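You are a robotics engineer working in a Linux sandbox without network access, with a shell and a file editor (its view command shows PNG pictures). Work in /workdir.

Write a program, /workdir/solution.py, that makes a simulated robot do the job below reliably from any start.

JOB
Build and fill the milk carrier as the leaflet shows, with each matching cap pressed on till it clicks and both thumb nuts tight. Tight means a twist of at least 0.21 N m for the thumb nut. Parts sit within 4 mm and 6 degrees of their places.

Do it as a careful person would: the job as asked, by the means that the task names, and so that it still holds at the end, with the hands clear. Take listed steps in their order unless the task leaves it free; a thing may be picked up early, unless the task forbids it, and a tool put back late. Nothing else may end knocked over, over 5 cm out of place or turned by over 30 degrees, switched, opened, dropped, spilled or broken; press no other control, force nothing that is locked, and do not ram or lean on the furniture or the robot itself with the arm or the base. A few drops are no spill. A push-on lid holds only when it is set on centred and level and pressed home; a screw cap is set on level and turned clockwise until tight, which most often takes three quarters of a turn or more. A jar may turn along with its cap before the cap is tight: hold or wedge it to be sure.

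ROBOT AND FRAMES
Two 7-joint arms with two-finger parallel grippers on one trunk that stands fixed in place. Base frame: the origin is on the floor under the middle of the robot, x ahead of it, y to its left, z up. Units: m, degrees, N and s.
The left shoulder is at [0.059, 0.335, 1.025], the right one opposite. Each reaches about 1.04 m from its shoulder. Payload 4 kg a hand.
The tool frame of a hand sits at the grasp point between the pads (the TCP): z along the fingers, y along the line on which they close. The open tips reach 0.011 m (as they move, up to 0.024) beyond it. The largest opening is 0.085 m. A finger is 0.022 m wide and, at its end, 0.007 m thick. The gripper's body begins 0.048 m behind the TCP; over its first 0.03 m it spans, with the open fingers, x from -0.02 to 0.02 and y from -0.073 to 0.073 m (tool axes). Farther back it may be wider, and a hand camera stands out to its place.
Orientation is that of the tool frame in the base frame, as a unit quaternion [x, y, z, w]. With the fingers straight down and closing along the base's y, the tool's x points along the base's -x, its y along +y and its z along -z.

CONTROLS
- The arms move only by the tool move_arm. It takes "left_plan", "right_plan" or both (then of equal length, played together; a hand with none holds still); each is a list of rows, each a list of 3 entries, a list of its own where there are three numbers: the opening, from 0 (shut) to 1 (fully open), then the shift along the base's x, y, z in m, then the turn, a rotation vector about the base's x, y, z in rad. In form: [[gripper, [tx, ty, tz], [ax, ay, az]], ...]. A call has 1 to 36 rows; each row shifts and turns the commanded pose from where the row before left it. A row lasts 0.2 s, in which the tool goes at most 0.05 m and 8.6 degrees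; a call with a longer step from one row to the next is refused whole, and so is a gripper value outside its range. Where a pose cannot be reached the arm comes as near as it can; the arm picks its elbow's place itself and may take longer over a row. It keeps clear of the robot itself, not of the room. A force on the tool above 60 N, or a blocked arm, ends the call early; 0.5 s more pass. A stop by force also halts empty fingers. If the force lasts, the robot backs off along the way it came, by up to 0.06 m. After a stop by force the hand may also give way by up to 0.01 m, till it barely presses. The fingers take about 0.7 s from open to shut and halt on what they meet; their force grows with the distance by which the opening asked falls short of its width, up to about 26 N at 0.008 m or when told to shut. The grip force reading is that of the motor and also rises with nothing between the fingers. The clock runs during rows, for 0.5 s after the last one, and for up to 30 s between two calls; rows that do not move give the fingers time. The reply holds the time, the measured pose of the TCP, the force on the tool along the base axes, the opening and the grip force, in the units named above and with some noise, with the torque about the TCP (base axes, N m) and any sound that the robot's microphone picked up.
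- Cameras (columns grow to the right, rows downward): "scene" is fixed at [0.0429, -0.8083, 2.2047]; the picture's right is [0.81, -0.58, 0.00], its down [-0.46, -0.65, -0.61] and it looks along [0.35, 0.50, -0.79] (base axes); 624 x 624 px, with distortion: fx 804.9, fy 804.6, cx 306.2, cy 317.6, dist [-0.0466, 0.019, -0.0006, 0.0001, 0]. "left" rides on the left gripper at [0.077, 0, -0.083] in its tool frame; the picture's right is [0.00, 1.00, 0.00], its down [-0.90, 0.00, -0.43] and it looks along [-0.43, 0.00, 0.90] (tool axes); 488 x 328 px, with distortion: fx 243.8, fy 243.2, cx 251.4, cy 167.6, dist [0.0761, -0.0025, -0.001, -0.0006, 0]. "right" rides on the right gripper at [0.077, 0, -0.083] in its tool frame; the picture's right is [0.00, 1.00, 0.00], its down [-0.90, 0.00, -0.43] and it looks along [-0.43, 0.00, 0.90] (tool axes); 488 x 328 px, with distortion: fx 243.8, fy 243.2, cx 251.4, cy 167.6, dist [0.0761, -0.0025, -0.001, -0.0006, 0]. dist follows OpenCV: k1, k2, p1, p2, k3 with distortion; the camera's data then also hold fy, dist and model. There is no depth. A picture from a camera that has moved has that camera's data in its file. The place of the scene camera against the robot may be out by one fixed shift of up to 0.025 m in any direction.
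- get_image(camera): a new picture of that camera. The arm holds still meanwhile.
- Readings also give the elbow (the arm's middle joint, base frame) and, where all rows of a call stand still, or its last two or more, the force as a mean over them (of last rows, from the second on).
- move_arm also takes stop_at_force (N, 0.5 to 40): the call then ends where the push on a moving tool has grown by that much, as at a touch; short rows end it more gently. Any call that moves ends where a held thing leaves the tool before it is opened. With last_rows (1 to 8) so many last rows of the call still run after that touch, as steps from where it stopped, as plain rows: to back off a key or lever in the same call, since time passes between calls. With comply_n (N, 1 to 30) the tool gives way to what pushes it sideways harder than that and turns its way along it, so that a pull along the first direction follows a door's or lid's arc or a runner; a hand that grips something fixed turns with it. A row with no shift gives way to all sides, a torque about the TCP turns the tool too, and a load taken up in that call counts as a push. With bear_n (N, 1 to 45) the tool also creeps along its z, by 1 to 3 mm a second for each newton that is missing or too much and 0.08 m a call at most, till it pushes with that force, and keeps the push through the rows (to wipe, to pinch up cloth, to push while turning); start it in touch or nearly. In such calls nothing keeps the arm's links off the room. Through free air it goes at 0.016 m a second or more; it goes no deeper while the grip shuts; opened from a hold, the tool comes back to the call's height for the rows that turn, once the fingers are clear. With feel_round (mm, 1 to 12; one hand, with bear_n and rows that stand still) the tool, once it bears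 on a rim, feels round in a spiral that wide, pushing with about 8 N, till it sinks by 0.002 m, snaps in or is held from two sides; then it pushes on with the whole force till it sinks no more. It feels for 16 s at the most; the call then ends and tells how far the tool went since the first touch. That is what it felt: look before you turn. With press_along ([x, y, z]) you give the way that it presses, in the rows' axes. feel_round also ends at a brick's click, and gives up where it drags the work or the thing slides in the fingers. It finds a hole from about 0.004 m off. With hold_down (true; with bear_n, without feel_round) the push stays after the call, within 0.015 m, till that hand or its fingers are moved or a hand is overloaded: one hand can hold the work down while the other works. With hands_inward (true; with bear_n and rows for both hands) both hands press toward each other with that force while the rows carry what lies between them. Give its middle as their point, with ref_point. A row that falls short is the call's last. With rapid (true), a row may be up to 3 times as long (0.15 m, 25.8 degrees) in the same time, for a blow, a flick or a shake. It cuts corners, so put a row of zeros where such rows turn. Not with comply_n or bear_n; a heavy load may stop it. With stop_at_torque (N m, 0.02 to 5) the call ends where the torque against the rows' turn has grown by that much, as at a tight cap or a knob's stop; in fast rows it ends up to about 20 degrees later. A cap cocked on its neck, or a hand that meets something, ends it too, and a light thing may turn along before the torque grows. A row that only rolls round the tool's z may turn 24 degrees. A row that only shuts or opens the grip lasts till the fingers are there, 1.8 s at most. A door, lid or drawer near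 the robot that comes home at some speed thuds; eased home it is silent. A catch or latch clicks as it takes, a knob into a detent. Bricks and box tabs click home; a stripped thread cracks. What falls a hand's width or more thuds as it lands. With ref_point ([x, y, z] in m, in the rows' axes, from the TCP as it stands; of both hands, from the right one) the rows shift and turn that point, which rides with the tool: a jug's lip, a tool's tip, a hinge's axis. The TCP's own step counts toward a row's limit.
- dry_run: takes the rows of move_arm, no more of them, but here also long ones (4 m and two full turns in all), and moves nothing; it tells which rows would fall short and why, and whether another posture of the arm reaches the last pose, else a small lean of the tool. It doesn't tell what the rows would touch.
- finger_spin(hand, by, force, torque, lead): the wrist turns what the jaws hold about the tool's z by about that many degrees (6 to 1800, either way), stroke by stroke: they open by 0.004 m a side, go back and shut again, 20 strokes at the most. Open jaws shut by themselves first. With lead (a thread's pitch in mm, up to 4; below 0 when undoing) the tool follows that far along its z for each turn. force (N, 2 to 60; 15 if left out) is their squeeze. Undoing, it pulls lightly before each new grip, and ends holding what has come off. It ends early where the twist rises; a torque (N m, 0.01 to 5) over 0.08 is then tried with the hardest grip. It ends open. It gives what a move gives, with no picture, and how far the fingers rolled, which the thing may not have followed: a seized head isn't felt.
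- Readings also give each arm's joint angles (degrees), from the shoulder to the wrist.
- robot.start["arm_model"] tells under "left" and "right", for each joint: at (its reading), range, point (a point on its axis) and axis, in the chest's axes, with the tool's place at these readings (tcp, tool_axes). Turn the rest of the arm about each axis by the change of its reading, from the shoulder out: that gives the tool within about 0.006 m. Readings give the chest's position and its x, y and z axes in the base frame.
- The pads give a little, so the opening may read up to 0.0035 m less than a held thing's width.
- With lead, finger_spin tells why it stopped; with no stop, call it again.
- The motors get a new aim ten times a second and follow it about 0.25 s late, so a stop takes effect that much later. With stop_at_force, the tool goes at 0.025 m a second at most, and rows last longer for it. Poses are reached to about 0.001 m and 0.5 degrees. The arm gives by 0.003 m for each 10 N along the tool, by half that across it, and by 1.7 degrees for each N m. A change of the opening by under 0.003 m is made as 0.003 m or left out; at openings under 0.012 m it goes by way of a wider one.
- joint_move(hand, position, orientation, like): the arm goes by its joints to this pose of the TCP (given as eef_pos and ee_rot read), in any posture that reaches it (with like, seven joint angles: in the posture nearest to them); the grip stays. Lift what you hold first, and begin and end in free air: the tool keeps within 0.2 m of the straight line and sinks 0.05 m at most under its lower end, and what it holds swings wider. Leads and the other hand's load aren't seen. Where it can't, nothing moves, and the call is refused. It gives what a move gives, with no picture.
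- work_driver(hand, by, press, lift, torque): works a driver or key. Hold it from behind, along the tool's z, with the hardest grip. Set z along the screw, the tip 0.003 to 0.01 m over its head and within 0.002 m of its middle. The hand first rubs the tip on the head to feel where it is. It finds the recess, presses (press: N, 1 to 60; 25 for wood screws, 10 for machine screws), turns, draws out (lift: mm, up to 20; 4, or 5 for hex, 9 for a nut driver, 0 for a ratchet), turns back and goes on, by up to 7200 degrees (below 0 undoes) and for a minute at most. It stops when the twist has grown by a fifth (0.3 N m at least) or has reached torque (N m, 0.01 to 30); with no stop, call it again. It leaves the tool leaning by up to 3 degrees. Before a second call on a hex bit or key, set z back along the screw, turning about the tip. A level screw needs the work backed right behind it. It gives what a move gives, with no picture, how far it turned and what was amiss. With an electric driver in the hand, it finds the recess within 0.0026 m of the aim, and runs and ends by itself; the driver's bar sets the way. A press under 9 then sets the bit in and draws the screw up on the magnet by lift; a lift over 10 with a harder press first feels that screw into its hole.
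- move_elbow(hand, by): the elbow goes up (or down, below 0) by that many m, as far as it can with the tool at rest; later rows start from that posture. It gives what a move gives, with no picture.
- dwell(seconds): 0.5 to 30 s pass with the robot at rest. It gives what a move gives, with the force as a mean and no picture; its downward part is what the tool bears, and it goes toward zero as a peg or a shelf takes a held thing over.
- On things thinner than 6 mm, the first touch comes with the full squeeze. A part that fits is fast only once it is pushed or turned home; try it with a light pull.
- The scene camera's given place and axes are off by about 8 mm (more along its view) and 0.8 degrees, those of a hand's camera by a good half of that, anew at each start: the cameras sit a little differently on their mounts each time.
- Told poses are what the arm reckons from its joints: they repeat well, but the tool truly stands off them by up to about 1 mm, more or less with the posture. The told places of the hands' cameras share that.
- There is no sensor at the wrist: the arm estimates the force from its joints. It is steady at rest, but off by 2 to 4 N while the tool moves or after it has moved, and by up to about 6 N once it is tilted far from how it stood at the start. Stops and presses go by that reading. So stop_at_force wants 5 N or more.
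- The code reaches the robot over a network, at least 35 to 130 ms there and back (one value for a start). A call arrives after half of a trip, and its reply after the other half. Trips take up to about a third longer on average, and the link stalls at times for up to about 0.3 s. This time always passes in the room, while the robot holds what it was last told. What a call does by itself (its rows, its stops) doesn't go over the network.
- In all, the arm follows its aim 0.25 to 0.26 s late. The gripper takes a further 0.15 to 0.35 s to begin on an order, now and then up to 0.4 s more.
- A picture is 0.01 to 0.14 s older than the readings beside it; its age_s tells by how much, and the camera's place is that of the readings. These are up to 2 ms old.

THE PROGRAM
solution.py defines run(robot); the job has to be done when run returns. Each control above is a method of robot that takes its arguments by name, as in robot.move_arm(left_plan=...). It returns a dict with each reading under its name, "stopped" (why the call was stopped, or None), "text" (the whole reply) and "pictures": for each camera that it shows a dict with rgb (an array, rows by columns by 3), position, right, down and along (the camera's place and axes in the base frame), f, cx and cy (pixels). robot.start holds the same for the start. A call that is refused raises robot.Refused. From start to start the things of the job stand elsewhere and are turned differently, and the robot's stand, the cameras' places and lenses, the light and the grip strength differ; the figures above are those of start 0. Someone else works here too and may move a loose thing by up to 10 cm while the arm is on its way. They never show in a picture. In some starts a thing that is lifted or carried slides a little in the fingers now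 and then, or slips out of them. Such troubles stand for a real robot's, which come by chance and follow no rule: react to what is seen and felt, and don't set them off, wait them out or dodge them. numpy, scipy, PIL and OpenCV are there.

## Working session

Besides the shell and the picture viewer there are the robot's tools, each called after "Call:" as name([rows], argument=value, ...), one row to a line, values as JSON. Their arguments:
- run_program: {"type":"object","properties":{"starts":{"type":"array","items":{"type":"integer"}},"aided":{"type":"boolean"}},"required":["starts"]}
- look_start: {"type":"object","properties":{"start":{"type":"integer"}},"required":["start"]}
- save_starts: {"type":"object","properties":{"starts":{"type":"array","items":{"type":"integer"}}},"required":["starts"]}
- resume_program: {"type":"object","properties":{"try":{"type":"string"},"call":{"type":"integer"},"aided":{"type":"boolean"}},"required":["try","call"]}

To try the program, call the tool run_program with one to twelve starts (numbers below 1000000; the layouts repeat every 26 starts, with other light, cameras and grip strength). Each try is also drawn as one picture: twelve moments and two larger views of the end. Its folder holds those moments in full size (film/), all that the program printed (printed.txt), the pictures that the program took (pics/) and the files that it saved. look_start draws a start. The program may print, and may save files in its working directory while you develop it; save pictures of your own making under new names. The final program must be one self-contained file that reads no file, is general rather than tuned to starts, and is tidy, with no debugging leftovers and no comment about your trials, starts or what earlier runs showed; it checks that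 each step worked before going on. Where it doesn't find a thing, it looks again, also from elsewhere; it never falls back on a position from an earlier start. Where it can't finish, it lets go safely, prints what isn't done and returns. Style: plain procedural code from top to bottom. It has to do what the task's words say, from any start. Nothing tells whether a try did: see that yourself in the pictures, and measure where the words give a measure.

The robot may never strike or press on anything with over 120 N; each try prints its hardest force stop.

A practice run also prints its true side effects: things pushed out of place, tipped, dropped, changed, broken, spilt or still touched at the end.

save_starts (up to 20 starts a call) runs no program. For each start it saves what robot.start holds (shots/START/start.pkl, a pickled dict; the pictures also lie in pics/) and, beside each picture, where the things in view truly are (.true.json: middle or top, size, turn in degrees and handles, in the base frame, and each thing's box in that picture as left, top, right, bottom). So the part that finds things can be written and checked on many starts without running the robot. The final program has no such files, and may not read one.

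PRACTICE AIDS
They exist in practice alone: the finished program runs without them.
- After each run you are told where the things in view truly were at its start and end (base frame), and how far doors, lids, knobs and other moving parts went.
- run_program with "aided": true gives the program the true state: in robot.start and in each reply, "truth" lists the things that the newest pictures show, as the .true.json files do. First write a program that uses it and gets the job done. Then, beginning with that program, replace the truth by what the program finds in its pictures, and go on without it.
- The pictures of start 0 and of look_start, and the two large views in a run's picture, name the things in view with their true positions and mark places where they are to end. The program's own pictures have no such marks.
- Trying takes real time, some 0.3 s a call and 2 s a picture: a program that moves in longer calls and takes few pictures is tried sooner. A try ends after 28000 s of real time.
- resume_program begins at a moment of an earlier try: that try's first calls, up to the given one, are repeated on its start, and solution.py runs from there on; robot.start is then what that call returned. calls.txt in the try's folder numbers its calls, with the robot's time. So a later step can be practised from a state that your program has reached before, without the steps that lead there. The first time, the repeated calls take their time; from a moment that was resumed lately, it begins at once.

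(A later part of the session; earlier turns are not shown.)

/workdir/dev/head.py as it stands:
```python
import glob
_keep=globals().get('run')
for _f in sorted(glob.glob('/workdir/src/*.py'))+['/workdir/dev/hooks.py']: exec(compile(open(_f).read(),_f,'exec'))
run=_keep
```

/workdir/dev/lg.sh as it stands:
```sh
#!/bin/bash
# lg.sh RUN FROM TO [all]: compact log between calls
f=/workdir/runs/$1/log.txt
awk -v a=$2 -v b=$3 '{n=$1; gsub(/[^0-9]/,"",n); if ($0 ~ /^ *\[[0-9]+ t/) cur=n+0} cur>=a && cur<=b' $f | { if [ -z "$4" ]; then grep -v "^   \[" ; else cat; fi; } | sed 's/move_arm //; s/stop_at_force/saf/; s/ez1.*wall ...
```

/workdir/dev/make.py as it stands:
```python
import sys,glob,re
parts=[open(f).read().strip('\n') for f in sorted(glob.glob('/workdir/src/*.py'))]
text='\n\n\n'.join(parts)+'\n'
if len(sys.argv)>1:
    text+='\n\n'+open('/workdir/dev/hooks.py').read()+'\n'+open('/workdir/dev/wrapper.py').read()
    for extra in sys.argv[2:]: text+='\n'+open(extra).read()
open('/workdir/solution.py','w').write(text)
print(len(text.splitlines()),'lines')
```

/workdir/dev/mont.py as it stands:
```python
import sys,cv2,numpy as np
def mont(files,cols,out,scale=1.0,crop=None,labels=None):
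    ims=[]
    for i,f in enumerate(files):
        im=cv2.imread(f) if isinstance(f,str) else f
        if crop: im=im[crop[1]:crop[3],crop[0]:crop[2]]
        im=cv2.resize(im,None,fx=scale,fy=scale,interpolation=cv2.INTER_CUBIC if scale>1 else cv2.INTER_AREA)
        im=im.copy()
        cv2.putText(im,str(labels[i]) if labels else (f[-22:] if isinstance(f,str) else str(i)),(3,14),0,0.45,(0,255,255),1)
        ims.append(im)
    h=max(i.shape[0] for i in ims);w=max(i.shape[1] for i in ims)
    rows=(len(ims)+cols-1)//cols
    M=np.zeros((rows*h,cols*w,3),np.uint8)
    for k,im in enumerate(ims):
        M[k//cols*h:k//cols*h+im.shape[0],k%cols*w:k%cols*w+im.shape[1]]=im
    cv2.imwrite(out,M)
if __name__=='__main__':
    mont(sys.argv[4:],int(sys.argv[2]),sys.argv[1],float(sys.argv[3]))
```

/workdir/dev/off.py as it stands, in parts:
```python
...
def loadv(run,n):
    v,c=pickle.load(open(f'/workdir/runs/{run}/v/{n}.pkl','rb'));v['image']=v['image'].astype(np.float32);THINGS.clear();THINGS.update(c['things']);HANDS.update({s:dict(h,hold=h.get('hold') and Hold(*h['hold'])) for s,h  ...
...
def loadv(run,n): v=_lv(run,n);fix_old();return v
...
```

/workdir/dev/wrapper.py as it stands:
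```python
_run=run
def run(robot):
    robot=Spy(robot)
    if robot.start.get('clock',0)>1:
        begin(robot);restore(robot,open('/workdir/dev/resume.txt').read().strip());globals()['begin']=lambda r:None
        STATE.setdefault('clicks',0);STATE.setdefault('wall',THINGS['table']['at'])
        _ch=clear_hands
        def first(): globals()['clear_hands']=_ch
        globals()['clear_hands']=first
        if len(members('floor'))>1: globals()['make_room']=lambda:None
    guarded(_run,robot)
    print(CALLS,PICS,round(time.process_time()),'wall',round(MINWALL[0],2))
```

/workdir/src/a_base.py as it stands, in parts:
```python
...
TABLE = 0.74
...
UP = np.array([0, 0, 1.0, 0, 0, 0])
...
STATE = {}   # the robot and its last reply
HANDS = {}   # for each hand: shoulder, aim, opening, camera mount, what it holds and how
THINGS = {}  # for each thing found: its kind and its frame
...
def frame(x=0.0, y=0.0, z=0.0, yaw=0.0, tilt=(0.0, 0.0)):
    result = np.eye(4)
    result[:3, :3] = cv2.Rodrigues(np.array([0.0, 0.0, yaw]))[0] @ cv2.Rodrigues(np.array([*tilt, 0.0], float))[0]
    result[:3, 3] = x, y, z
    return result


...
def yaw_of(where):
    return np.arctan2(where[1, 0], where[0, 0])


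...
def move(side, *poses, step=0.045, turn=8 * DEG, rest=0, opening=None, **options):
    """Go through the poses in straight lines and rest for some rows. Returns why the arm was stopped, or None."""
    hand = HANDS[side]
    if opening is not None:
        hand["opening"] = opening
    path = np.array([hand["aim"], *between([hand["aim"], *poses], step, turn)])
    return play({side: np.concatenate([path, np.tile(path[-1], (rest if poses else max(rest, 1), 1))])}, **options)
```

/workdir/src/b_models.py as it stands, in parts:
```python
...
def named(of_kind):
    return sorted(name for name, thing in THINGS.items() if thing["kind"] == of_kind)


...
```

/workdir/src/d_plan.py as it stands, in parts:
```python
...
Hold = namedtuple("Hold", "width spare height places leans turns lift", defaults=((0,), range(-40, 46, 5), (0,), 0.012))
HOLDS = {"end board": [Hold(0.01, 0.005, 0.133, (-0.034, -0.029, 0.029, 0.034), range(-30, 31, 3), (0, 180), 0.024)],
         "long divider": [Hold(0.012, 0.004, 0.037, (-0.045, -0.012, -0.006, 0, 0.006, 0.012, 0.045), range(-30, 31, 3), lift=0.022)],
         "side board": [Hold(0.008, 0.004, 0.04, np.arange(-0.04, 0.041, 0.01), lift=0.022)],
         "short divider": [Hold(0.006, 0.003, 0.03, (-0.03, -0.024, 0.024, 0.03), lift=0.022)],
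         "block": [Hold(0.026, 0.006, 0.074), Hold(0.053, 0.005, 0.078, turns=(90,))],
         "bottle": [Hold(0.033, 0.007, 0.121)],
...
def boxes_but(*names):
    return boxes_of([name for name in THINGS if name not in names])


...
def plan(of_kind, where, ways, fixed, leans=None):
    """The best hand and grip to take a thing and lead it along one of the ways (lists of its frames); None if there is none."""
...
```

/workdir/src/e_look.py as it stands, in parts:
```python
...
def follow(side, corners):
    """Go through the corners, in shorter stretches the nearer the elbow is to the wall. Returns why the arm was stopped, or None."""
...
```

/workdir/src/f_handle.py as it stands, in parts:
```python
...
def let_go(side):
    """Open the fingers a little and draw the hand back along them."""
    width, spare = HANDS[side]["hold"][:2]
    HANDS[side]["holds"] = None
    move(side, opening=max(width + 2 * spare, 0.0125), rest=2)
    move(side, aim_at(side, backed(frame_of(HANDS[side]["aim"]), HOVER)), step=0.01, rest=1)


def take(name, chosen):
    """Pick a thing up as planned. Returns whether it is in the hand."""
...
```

```bash
cd /workdir; dev/lg.sh 025_start78 158 175 a | cut -c1-150; echo; dev/lg.sh 025_start78 204 217 a | cut -c1-150; echo;  dev/lg.sh 025_start81 280 303 a | cut -c1-150
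```

```text
[158 t290 p38] align floor [38] 0.003 share 0.74 d [0.1,-0.3,0] rot[0,0,0.3]
[158 t290 p38] align end board 2 [38] 0.003 share 0.76 d [0,0.1,0] rot[0,0,0.2]
[159 t291 p38] CHECKPOINT 159 seated end board
[159 t291 p38] SEAT long divider [0,0,0] rot[0,0,90]
[159 t291 p38] TAKE long divider left 16.9 grip [-13.3,0,61.6] rot[179.9,0,4.7] to [604.5,24.8,756] rot[0,0,-86.6]
   [160 t294] left 9 {} pos[679.4,178.9,948.8] F[-1.2,-0.3,-0.6] op19.6 j7 89.3   
   [161 t296] left 8 {} pos[714.8,231.7,939.8] F[-1,-1.1,-0.3] op19.6 j7 33.5   
   [162 t298] left 6 {} pos[737.1,264.6,934.5] F[-2.2,-0.1,-1.4] op19.6 j7 -2.3   
   [164 t299] left 3 {} pos[736.5,264.4,846.2] F[-0.8,-0.4,-1.7] op19.6 j7 -1.7   
[165 t299 p40] align rack [40] 0.003 share 0.86 d [-0.1,-0.5,0] rot[0,0,0]
   [166 t302] left 10 {'saf': 8} pos[738.5,264,806.3] F[-1,-0.7,-0.9] op19.6 j7 -1.6   
   [167 t303] left 2 {} pos[738.5,264,806.4] F[-1,-0.7,-0.6] op11.8 j7 -1.6   
   [168 t305] left 5 {'saf': 20} pos[738.5,264.2,828.5] F[0.2,-1.3,-3.6] op11.8 j7 -1.7   
[168 t305 p40] took True
   [169 t307] left 9 {} pos[729.5,274,1094.1] F[1.2,-1.8,-1.7] op0 j7 -2  stopped in row 9 (left hand): the held thing left the tool; the commanded p 
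[169 t307 p40] DROPPED long divider [753.5,273.4,1036.1] rot[-0.2,-10.5,-1.2] floor [604.5,24.8,756] rot[0,0,3.4] thud
[170 t308 p40] CHECKPOINT 170 dropped
   [172 t310] left 2 {} pos[729.6,273.6,1094.2] F[1,-1.6,-1.5] op20 j7 -2   
   [173 t311] left 5 {} pos[720.1,273.9,1132.6] F[0.7,-1.2,-1.8] op20 j7 -2.3   
[174 t311 p42] FIND SETTLED long divider
   [175 t314] left 8 {} pos[697.2,332.2,1127.5] F[0.9,-3,-2.6] op0 j7 -42.5   

   [204 t385] left 6 {} pos[568.5,225.8,933.2] F[-0.1,-0.5,-3.4] op54.4 j7 4.6   
   [206 t386] left 4 {} pos[568.7,225.3,804.9] F[-0.4,-1,-1.3] op54.4 j7 4.9   
[207 t386 p53] align cap 1 [53] 0.003 share 0.93 d [0.4,-1,0] rot[0,0,0]
   [208 t389] left 10 {'saf': 8} pos[571.9,224.1,765.4] F[0.4,-1.5,-1] op54.4 j7 4.9   
   [209 t391] left 2 {} pos[571.9,224.1,765.6] F[0.4,-1.6,-1.1] op40 j7 4.9   
   [210 t392] left 3 {'saf': 20} pos[572.3,224,778] F[-0.4,0,-1.6] op40 j7 6.2   
[210 t392 p53] took True
[210 t392 p53] PUT DOWN [544.1,241.4,740] rot[0,0,0]
   [211 t393] left 3 {} pos[541.9,242.3,800.9] F[0.9,-0.7,-1.1] op0 j7 7.5  stopped in row 3 (left hand): the held thing left the tool; the commanded 
[211 t393 p53] DROPPED cap 1 [544,241.7,775.3] rot[0,0,0] floor [604.5,24.8,756] rot[0,0,3.4] None
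[212 t394 p53] CHECKPOINT 212 dropped
   [214 t396] left 2 {} pos[541.9,242.3,800.9] F[0.9,-0.7,-1.1] op54 j7 7.5   
   [215 t398] left 5 {} pos[538.4,243.1,841] F[0.5,-1.8,-2.2] op54 j7 7.2   
[216 t398 p55] FIND SETTLED cap 1
   [217 t400] left 8 {} pos[526.2,263.6,926.7] F[1.5,-1.1,-2.6] op0 j7 -10   

   [280 t471] left 2 {} pos[641.4,145.4,937.6] F[0.1,-0.5,-0.1] op11.9 j7 -1.1   
   [282 t473] left 4 {} pos[642,145,842.8] F[-0.1,0.1,0.2] op11.9 j7 -0.4   
[283 t473 p59] align rack [59] 0.003 share 0.88 d [-0.4,0.5,0] rot[0,0,-0.3]
   [284 t476] left 10 {'saf': 8} pos[641.7,145.4,801.2] F[-0.5,0.6,-0.6] op11.9 j7 -0.1   
   [285 t477] left 2 {} pos[641.7,145.4,801.2] F[-0.5,0.9,-0.6] op5.9 j7 0.3   
   [286 t479] left 5 {'saf': 20} pos[641.7,145.6,823.7] F[0.3,0.9,-1.5] op5.9 j7 0.1   
[286 t479 p59] took True
   [287 t481] left 8 {} pos[642,145.7,1033.8] F[0,1.2,-0.1] op5.9 j7 -2.1   
   [288 t483] left 7 {} pos[605.9,6.7,1035] F[1.3,7.4,0.6] op7.9 j7 -26.3   
   [289 t486] left 10 {} pos[583.4,-89.8,910.7] F[-0.9,0.6,5.8] op5.9 j7 -38.2   
[290 t486 p60] align floor [60] 0.003 share 0.35 d [1.8,-2,0] rot[0,0,0.1]
[290 t486 p60] align floor [60] 0.012 share 0.50 d [9.5,-11.3,0] rot[0,0,-5.1]
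[290 t486 p60] FIND AGAIN floor
   [291 t489] left 12 {} pos[519.7,67.3,1038.1] F[1.5,0.5,-0.7] op5.9 j7 -25.2   
   [292 t491] left 8 {} pos[446,245.9,1093.6] F[1.1,1.4,-1.4] op5.9 j7 -4.4   
   [293 t492] left 3 {} pos[435.7,270.5,1102] F[1,0.6,-0.3] op5.9 j7 -0.3   
   [294 t493] left 1 {} pos[435.8,270.5,1101.9] F[0.9,0.5,-0.3] op5.9 j7 -0.3   
   [295 t496] right 11 {} pos[571.9,-85.1,1051] F[1.8,2.3,-1.7] op0 j7 -23.8   
[296 t496 p61] align floor [61] 0.003 share 0.83 d [-0.8,-0.4,0] rot[0,0,0.1]
[296 t496 p61] align floor [61] 0.003 share 0.83 d [-0.8,-0.3,0] rot[0,0,-1.1]
[296 t496 p61] align floor [61] 0.003 share 0.83 d [-0.8,-0.4,0] rot[0,0,1.2]
[296 t496 p61] align floor [61] 0.003 share 0.83 d [1.2,-0.4,0] rot[0,0,-2.3]
[296 t496 p61] align floor [61] 0.003 share 0.83 d [-0.8,-0.4,0] rot[0,0,2.4]
[296 t496 p61] align floor [61] 0.003 share 0.37 d [0.2,0.5,0] rot[0,0,-0.3]
[296 t496 p61] align floor [61] 0.003 share 0.40 d [0.3,0,0] rot[0,0,-0.4]
[296 t496 p61] align floor [61] 0.003 share 0.44 d [-0.4,-0.5,0] rot[0,0,0.7]
[296 t496 p61] WITHDRAW
   [297 t502] right 11 {} pos[413.5,-465.2,1100.7] F[-0.7,-0.8,-2] op0 j7 2.8   
   [298 t503] left 2 {} pos[435.7,270.6,1102] F[0.5,1.4,-1.2] op5.9 j7 -0.3   
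   [299 t505] left 2 {} pos[458,218.4,1083.6] F[1,1,-1.1] op5.9 j7 -7.5   
   [300 t506] left 3 {} pos[491.3,139.7,1056.2] F[0.5,2.3,-0.7] op5.9 j7 -15.7   
   [301 t508] left 5 {} pos[534.2,37.1,1038.8] F[0.1,2.4,0.1] op5.9 j7 -25.3   
   [302 t510] left 8 {} pos[581.8,-70.1,1038.8] F[0.7,0.4,-0.2] op0 j7 -33.7  stopped in row 5 (left hand): the held thing left the tool; the commande
[302 t510 p61] DROPPED short divider 2 [614.5,-71,987.3] rot[0.1,-9.4,-1.9] floor [614.2,-80.1,756] rot[0,0,-1.5] thud
[303 t511 p61] CHECKPOINT 303 dropped
```

```bash
cd /workdir; for r in "383 390" "447 455" "590 597" "640 648"; do dev/lg.sh 025_start82 $r a | cut -c1-150; echo; done; grep -c SLID runs/025_start*/log.txt; cat /tmp/sc1.txt | grep -v " ok " | cut -c1-300
```

```text
[383 t623 p79] CHECKPOINT 383 seated block
[383 t623 p79] SEAT bottle [35.5,50.5,0] rot[0,0,0]
[383 t623 p79] TAKE bottle 4 right 23 grip [-4,0,144.6] rot[179.3,0,15.7] to [636.2,14,756] rot[0,0,78.6]
   [384 t629] right 17 {} pos[724.1,-328.9,926.5] F[0.1,-1.3,-1.4] op46.7 j7 -15.8   
[385 t629 p80] align bottle 4 [80] 0.003 share 1.00 d [0,0.6,0] rot[0,0,0]
   [386 t631] right 10 {'saf': 8} pos[731.8,-328.4,885.8] F[-0.7,-1.7,-2] op46.7 j7 -16.5   
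   [387 t633] right 2 {} pos[731.8,-328.3,885.7] F[-0.6,-1.9,-1.9] op32.5 j7 -16.5   
   [388 t634] right 3 {'saf': 20} pos[731.6,-327.9,897.8] F[-0.5,-2,-5.3] op32.5 j7 -16   
[388 t634 p80] took True
   [389 t635] right 31 {} pos[728.9,-327.6,984.1] F[-0.2,-0.4,0.6] op0 j7 -15.2  stopped in row 3 (right hand): the held thing left the tool; the comm
[389 t635 p80] DROPPED bottle 4 [740.1,-327.9,838.8] rot[-0.1,-3,0.1] floor [603.9,-38.6,756] rot[0,0,3.6] None
[390 t636 p80] CHECKPOINT 390 dropped

[447 t745 p93] align floor [93] 0.003 share 0.72 d [0.3,-0.2,0] rot[0,0,0.1]
[447 t745 p93] align bottle 1 [93] 0.003 share 0.94 d [0.1,0.4,0] rot[0,0,0]
[448 t746 p93] CHECKPOINT 448 seated bottle
[448 t746 p93] SEAT bottle [-35.5,-50.5,0] rot[0,0,0]
[448 t746 p93] TAKE bottle 3 right 23.3 grip [-2,0,144.5] rot[179.8,0,7.9] to [572,-91.1,756] rot[0,0,93.7]
   [449 t751] right 16 {} pos[526.8,-351,928.6] F[-0.1,-2.3,-1.6] op46.7 j7 -9.1   
[450 t751 p94] align bottle 3 [94] 0.003 share 0.94 d [-0.3,0.9,0] rot[0,0,0]
   [451 t754] right 10 {'saf': 8} pos[529.7,-350.1,887.4] F[1.4,-1,-2.7] op46.7 j7 -11.7   
   [452 t755] right 2 {} pos[529.8,-350.3,887.6] F[1.1,-1.4,-2.9] op32.8 j7 -11.7   
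   [453 t757] right 3 {'saf': 20} pos[530.9,-351.1,900.3] F[1,-2.2,-0.4] op32 j7 -11.1   
[453 t757 p94] took True
   [454 t758] right 34 {} pos[532.1,-344.8,943.4] F[0,-1.1,-1.2] op0 j7 -12.2  stopped in row 2 (right hand): the held thing left the tool; the comman
[454 t758 p94] DROPPED bottle 3 [533.2,-341.8,795.8] rot[1.2,0.3,-3.8] floor [604.2,-38.4,756] rot[0,0,3.7] None
[455 t759 p94] CHECKPOINT 455 dropped

   [591 t988] right 21 {} pos[620.4,-232.1,806.9] F[0,-0.9,-1.7] op42.3 j7 -13.1   
[592 t988 p123] align nut 1 [123] 0.003 share 0.84 d [-0.4,0.5,0] rot[0,0,0]
   [593 t990] right 10 {'saf': 8} pos[620.5,-232,767.1] F[0.2,-0.7,-2.1] op42.3 j7 -14.6   
   [594 t992] right 2 {} pos[620.6,-232,767.4] F[0.4,-0.8,-1.9] op28.1 j7 -14.6   
   [595 t993] right 3 {'saf': 20} pos[620.8,-232.2,779.5] F[0.7,0.3,-2.6] op28.1 j7 -14.2   
[595 t993 p123] took True
   [596 t996] right 20 {} pos[625.4,-279.1,1005.2] F[0.1,-0.9,-0.8] op0 j7 -5.3  stopped in row 10 (right hand): the held thing left the tool; the com
[596 t996 p123] DROPPED nut 1 [626.3,-281.8,977.9] rot[-5.6,-1.9,0.5] floor [604.5,-37.9,756] rot[0,0,3.2] thud
[597 t997 p123] CHECKPOINT 597 dropped

   [640 t1125] left 3 {'saf': 20} pos[665.7,451.1,778.2] F[0.3,-0.1,0.8] op27.2 j7 -5.4   
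[640 t1125 p135] took True
   [641 t1126] left 2 {} pos[668.6,444.2,831.9] F[0.4,-0.5,-1.8] op27.2 j7 -7.9   
   [642 t1127] left 2 {} pos[670.9,437.2,886.7] F[0.6,-1.8,-1.2] op27.2 j7 -10.6   
   [643 t1128] left 2 {} pos[673.4,430.3,941.5] F[1,0.1,-1.9] op27.2 j7 -15   
   [644 t1130] left 2 {} pos[666.9,416.9,942.2] F[0.8,-1,-2.1] op27.2 j7 -9.9   
   [645 t1130] left 2 {} pos[655.2,387,946.4] F[0.5,0.5,-1.8] op27.2 j7 -0.5   
   [646 t1132] left 2 {} pos[642,359.2,949.1] F[0.3,-0.5,-0.6] op27.2 j7 8.5   
   [647 t1133] left 3 {} pos[623.4,315.7,955] F[0.1,-0.1,0.3] op0 j7 20.2  stopped in row 3 (left hand): the held thing left the tool; the commanded p
[647 t1133 p135] DROPPED nut 2 [621.1,317.6,929.3] rot[3.4,5.4,-15.4] floor [603.4,-38,756] rot[0,0,3.7] thud
[648 t1134 p135] CHECKPOINT 648 dropped

runs/025_start78/log.txt:2
runs/025_start79/log.txt:2
runs/025_start81/log.txt:2
runs/025_start82/log.txt:6
runs/025_start83/log.txt:2
runs/025_start84/log.txt:2
```

```bash
cd /workdir; grep -h "SLID " runs/024_start60/log.txt | cut -c1-100; for s in 78 79 81 82 83 84; do echo $s; grep -h "SLID " runs/025_start$s/log.txt | cut -c1-100; done; cat dev/slid.py dev/show.py; cat /tmp/sc1.txt | wc -l
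```

```text
[298 t554 p68] SLID cap 2 [0.5, 0.0, 0.0] rot[0.0, -3.8, 0.0]
78
[145 t274 p36] SLID end board 2 [-6.3, 0.0, -10.3] rot[0.0, 2.8, 0.0]
79
[449 t786 p94] SLID cap 4 [0.3, -0.1, 0.5] rot[-1.0, -3.7, 0.0]
81
[183 t324 p40] SLID end board 2 [8.5, -0.0, -2.0] rot[-0.0, -3.1, -0.0]
82
[71 t122 p18] SLID block 1 [0.3, -0.0, -4.0] rot[0.0, -0.3, 0.0]
[156 t266 p36] SLID end board 1 [-7.9, 0.0, -3.5] rot[0.0, 3.4, 0.0]
[184 t309 p40] SLID end board 2 [-0.2, -0.0, -9.1] rot[0.0, 0.1, -0.0]
[373 t607 p78] SLID block 2 [-0.6, -0.0, -2.5] rot[-0.0, 0.3, -0.0]
[618 t1032 p132] SLID nut 1 [-0.0, -0.0, -6.0] rot[-0.0, 0.0, 0.0]
83
[328 t551 p75] SLID block 1 [-0.6, -0.0, -5.5] rot[0.0, -0.2, 0.0]
84
[591 t1078 p121] SLID nut 1 [-2.4, 1.4, -1.8] rot[3.8, 6.6, 0.0]
# slid.py RUN... : true offset of held things from the model (tool-ish axes: along camera side, closing, up), per view
import sys;args=sys.argv[1:];exec(open('/workdir/dev/off.py').read())
KEY={'end board':'end b','side board':'side b','long divider':'long','short divider':'short','block':'block','bottle':'bottle','bar':'bar','nut':'nut','cap':'cap','floor':'floor'}
CEN={'end board':[0,0.003,0.077],'side board':[0,0,0.035],'long divider':[0,0,0.03],'short divider':[0,0,0.03],'block':[0,0,0.052],'bottle':[0,0,0.07],'bar':[0,0,0.008],'nut':[0,0,0.008],'cap':[0,0,0.0075]}
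def true_off(name,v):
    k=THINGS[name]['kind'];c=placed(THINGS[name]['at'],CEN[k])
    ts=[t for t in STATE.get('truth',[]) if KEY[k] in t['name']]
    if not ts: return None
    t=min(ts,key=lambda t:np.linalg.norm(t['centre']-c));d=t['centre']-c
    if np.linalg.norm(d)>0.04: return None
    y=v['tool'][:3,1];x=np.cross([0,0,1],y)*np.sign(np.cross([0,0,1],y)@v['tool'][:3,0])
    return np.array([d@x,d@y,d[2]])*1000,t['tilt']
def held_views(run):
    ns=sorted(int(f[:-4]) for f in os.listdir(f'/workdir/runs/{run}/v'))
    for n in ns:
        v=loadv(run,n)
        if v['camera'] in SIDES and HANDS[v['camera']]['holds']: yield n,v,HANDS[v['camera']]['holds']
if __name__=='__main__':
  for run in args:
    out=[];last=None;g0=None
    for n,v,name in held_views(run):
        s=v['camera']
        if last!=(name,n-1): g0=HANDS[s]['grip'].copy()
        last=(name,n)
        THINGS[name]['at']=v['tool']@g0;o=true_off(name,v)
        if o is not None: out.append(f"{n}:{name[:5]} {r3(o[0],0)}{' T'+str(o[1]) if o[1] else ''}".replace('.0','').replace('-0,','0,').replace('-0]',' 0]').replace(', ',','))
    print(run,'; '.join(out))
# python show.py RUN z cols n1 n2 ... : overlays of stored views, each with the state stored at the next picture where the thing didn't move
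import sys,os;run=os.path.abspath(sys.argv[1]);os.chdir('/tmp');sys.path.insert(0,'/workdir/dev')
exec(open('/workdir/dev/head.py').read())
from mont import mont
def loadv(n,run=run):
    v,c=pickle.load(open(f'{run}/v/{n}.pkl','rb'));v['image']=v['image'].astype(np.float32);THINGS.clear();THINGS.update(c['things']);HANDS.update(c['hands']);STATE.update(c['state']);STATE['reply']={};return v
if __name__=='__main__':
    z=float(sys.argv[2]);ns=sys.argv[4:]
    mont([overlay(loadv(int(n)),z=z) for n in ns],int(sys.argv[3]),'/tmp/m.png',1,labels=ns)
52
```

```bash
cd /workdir; cat dev/raw.py; cat > /tmp/q.py <<'E'
exec(open('/workdir/dev/off.py').read())
ims=[]
for r,n in (('025_start81',60),('025_start78',43),('025_start82',137),('025_start82',138)):
    v=loadv(r,n);ims.append(np.clip(v['image'][:,:,::-1]*1.2,0,255).astype(np.uint8))
mont(ims,2,'/tmp/m.png',1.2)
E
python3 /tmp/q.py
```

```text
# raw.py zoom cols x0 x1 y0 y1 RUN/n ... : raw crops of stored views
import sys;a=sys.argv[1:];exec(open('/workdir/dev/off.py').read())
z=float(a[0]);x0,x1,y0,y1=map(int,a[2:6]);ims=[]
for s in a[6:]:
    r,n=s.split('/');v=loadv(r,int(n));ims.append(cv2.resize(np.clip(v['image'][y0:y1,x0:x1,::-1]*1.3,0,255).astype(np.uint8),None,fx=z,fy=z,interpolation=cv2.INTER_CUBIC))
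mont(ims,int(a[1]),'/tmp/m.png',1,labels=[s.split('start')[1] for s in a[6:]])
```

View /tmp/m.png

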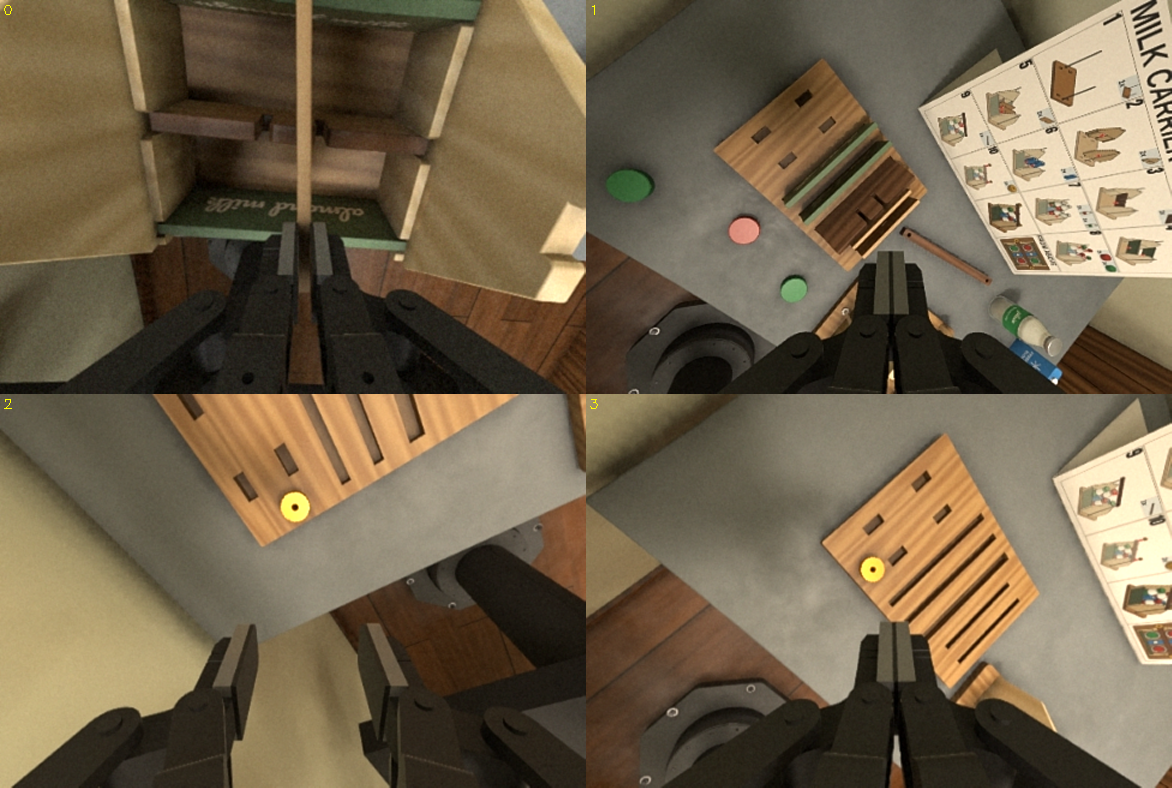

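```bash
cd /workdir; grep CHECKPOINT runs/025_start82/log.txt | head -3; cat > dev/x1.py <<'E'
def make_room():
    name=min(named('block'),key=lambda n:THINGS[n]['at'][0,3]);out=[]
    HOLDS['block']=[Hold(0.026,0.006,0.045,leans=(0,))]
    def tr():
        STATE['robot'].get_image(camera='scene')
        ts=[t for t in STATE['truth'] if 'block' in t['name']]
        return min(ts,key=lambda t:np.linalg.norm(np.array(t['centre'][:2])-THINGS[name]['at'][:2,3]))
    for k in range(22):
        w=THINGS[name]['at'];c=plan('block',w,[[w]],boxes_but(name));s=c['side']
        try:
            if not take(name,c): out.append('x');continue
            a=HANDS[s]['aim']
            follow(s,[a+0.09*UP,a+0.09*UP+[0,0.05,0,0,0,0],a+0.09*UP+[0,-0.05,0,0,0,0],a+0.09*UP])
            t=tr();out.append(round((t['centre'][2]-THINGS[name]['at'][2,3]-0.052)*1000))
            move(s,a+UP*(0.004-0.012-out[-1]/1000),step=0.02)
            move(s,HANDS[s]['aim']-0.0055*UP,step=0.003,stop_at_force=8);let_go(s);THINGS[name]['at']=w
        except Dropped:
            out.append('DROP');let_go(s);t=tr()
            if t['centre'][2]<0.785: break
            THINGS[name]['at']=frame(*t['centre'][:2],TABLE,yaw_of(w))
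    print(out);raise SystemExit
E
n=$(grep CHECKPOINT runs/025_start82/log.txt | head -1 | awk '{print $5}'); echo /workdir/runs/025_start82/ck/$n.pkl > dev/resume.txt; sed -i 's/raise SystemExit/raise ValueError/' dev/x1.py; python3 dev/make.py dev dev/x1.py; cat dev/resume.txt
```

```text
[62 t104 p15] CHECKPOINT 62 survey
[77 t132 p19] CHECKPOINT 77 aside
[111 t180 p27] CHECKPOINT 111 aside
2036 lines
/workdir/runs/025_start82/ck/62.pkl
```

Call:
resume_program(try="025_start82", call=62, aided=true)

```text
start 82: the program ran to its end; ended at 139 s after 26 calls; force stops 0; side effects: none; picture: runs/026_start82/film.png
truly, at the start (base frame, m): carrier floor middle [0.703, -0.03, 0.844], turned -90.0 degrees; end board middle [0.712, 0.362, 0.835], turned -90.0 degrees; side board middle [0.712, 0.271, 0.78], turned 0.0 degrees; short divider middle [0.712, 0.165, 0.775], turned -90.0 degrees; freezer block middle [0.876, -0.352, 0.792], turned 8.0 degrees; end board middle [0.712, 0.314, 0.835], turned -90.0 degrees; side board middle [0.712, 0.237, 0.78], turned 0.0 degrees; short divider middle [0.712, 0.133, 0.775], turned -90.0 degrees; freezer block middle [0.548, -0.04, 0.792], turned 99.0 degrees; long divider middle [0.712, 0.201, 0.775], turned 0.0 degrees; handle bar middle [0.848, -0.032, 0.748], turned -85.0 degrees; plain milk bottle middle [0.71, -0.242, 0.81], turned 12.0 degrees; cacao milk bottle middle [0.532, -0.351, 0.81], turned -94.0 degrees; cacao milk bottle middle [0.735, -0.329, 0.81], turned 101.0 degrees; plain milk bottle middle [0.857, -0.214, 0.81], turned -87.0 degrees; thumb nut middle [0.621, -0.232, 0.748], turned -72.0 degrees
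truly, at the end (base frame, m): carrier floor middle [0.703, -0.03, 0.844], turned -90.0 degrees; end board middle [0.712, 0.362, 0.835], turned -90.0 degrees; side board middle [0.712, 0.271, 0.78], turned 0.0 degrees; short divider middle [0.712, 0.165, 0.775], turned -90.0 degrees; freezer block middle [0.876, -0.352, 0.792], turned 8.0 degrees; end board middle [0.712, 0.314, 0.835], turned -90.0 degrees; side board middle [0.712, 0.237, 0.78], turned 0.0 degrees; short divider middle [0.712, 0.133, 0.775], turned -90.0 degrees; freezer block middle [0.178, 0.118, 0.059], turned -155.0 degrees; long divider middle [0.712, 0.201, 0.775], turned 0.0 degrees; handle bar middle [0.848, -0.032, 0.748], turned -85.0 degrees; plain milk bottle middle [0.71, -0.242, 0.81], turned 12.0 degrees; cacao milk bottle middle [0.735, -0.329, 0.81], turned 101.0 degrees; plain milk bottle middle [0.857, -0.214, 0.81], turned -87.0 degrees; thumb nut middle [0.621, -0.232, 0.748], turned -72.0 degrees; thumb nut middle [0.574, 0.06, 0.748], turned 134.0 degrees
[0, 'DROP']
CRASH room
    print(out);raise ValueError
               ^^^^^^^^^^^^^^^^
ValueError

[88] [22] 2 wall 0.78
```

```bash
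cd /workdir; dev/lg.sh 026_start82 74 90 a | cut -c1-220; cat runs/026_start82/calls.txt | tail -8 | cut -c1-250; ls runs/026_start82 runs/026_start82/pics | head -30
```

```text
   [74 t122] right 2 {} pos[547.3,-39.3,807.1] F[1.4,-0.1,-1.2] op38.1 j7 -47.5   
   [75 t124] right 5 {} pos[547,-39.8,847.7] F[2,-1.4,-1.9] op38.1 j7 -46.4   
[75 t124 p18] TAKE block 1 right 23 grip [0,0,68.8] rot[180,0,0] to [548,-39.4,740] rot[0,0,9.6]
   [76 t125] right 3 {} pos[548.2,-39.5,934.4] F[0.1,-2.6,-2.3] op38.1 j7 -42.8   
   [78 t126] right 3 {} pos[548.1,-39.9,847.9] F[0.8,-1.7,-2.4] op38.1 j7 -45.5   
[79 t126 p20] align block 1 [20] 0.003 share 0.80 d [0.1,0.2,0] rot[0,0,-1.3]
   [80 t129] right 10 {'saf': 8} pos[548.2,-39.4,808.9] F[0.5,-1.5,-0.9] op38.1 j7 -48.3   
   [81 t131] right 2 {} pos[548.2,-39.4,809.1] F[0.4,-1.6,-0.6] op25.7 j7 -48.3   
   [82 t132] right 3 {'saf': 20} pos[548.3,-39.5,820.9] F[1.8,-1.6,-2.7] op25.7 j7 -47.8   
[82 t132 p20] took True
   [83 t134] right 15 {} pos[547.1,-1.5,910.6] F[1,-1.3,-1.7] op0 j7 -45.9  stopped in row 8 (right hand): the held thing left the tool; the commanded  {'heard': 'thud,th
   [84 t136] right 2 {} pos[547.2,-1.3,910.5] F[1.4,-2.1,-3.5] op38.1 j7 -45.9   
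   [85 t137] right 5 {} pos[547,-1.7,950.8] F[0,-0.1,-1.7] op38.1 j7 -44.2   
[87 t138 p21] CHECKPOINT 87 failed
81 130.6 s move_arm
82 131.8 s move_arm
83 134.0 s move_arm
84 135.6 s move_arm
85 137.2 s move_arm
86 137.4 s get_image
87 138.5 s dwell
88 138.7 s get_image
runs/026_start82:
calls.txt
ck
film
film.png
log.txt
pics
printed.txt
solution.py
trace.txt
v

runs/026_start82/pics:
079_right.json
079_right.png
081_right.json
081_right.png
088_scene.json
088_scene.png
095_right.json
095_right.png
097_right.json
097_right.png
105_scene.json
105_scene.png
107_scene.json
107_scene.png
```

```bash
cd /workdir; ls; wc -l src/*.py
```

```text
bak
dev
pics
runs
shots
solution.py
src
start0
  295 src/a_base.py
  202 src/b_models.py
  331 src/c_vision.py
  188 src/d_plan.py
  270 src/e_look.py
  353 src/f_handle.py
  251 src/g_build.py
 1890 total
In -45 layouts left arm reaches floor only at full stretch (paths between must be reach-checked).
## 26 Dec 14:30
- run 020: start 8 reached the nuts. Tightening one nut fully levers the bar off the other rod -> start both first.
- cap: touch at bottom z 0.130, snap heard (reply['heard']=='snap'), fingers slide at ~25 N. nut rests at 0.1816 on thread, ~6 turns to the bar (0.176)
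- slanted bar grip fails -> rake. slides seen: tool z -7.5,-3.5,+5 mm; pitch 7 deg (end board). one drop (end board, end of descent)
```

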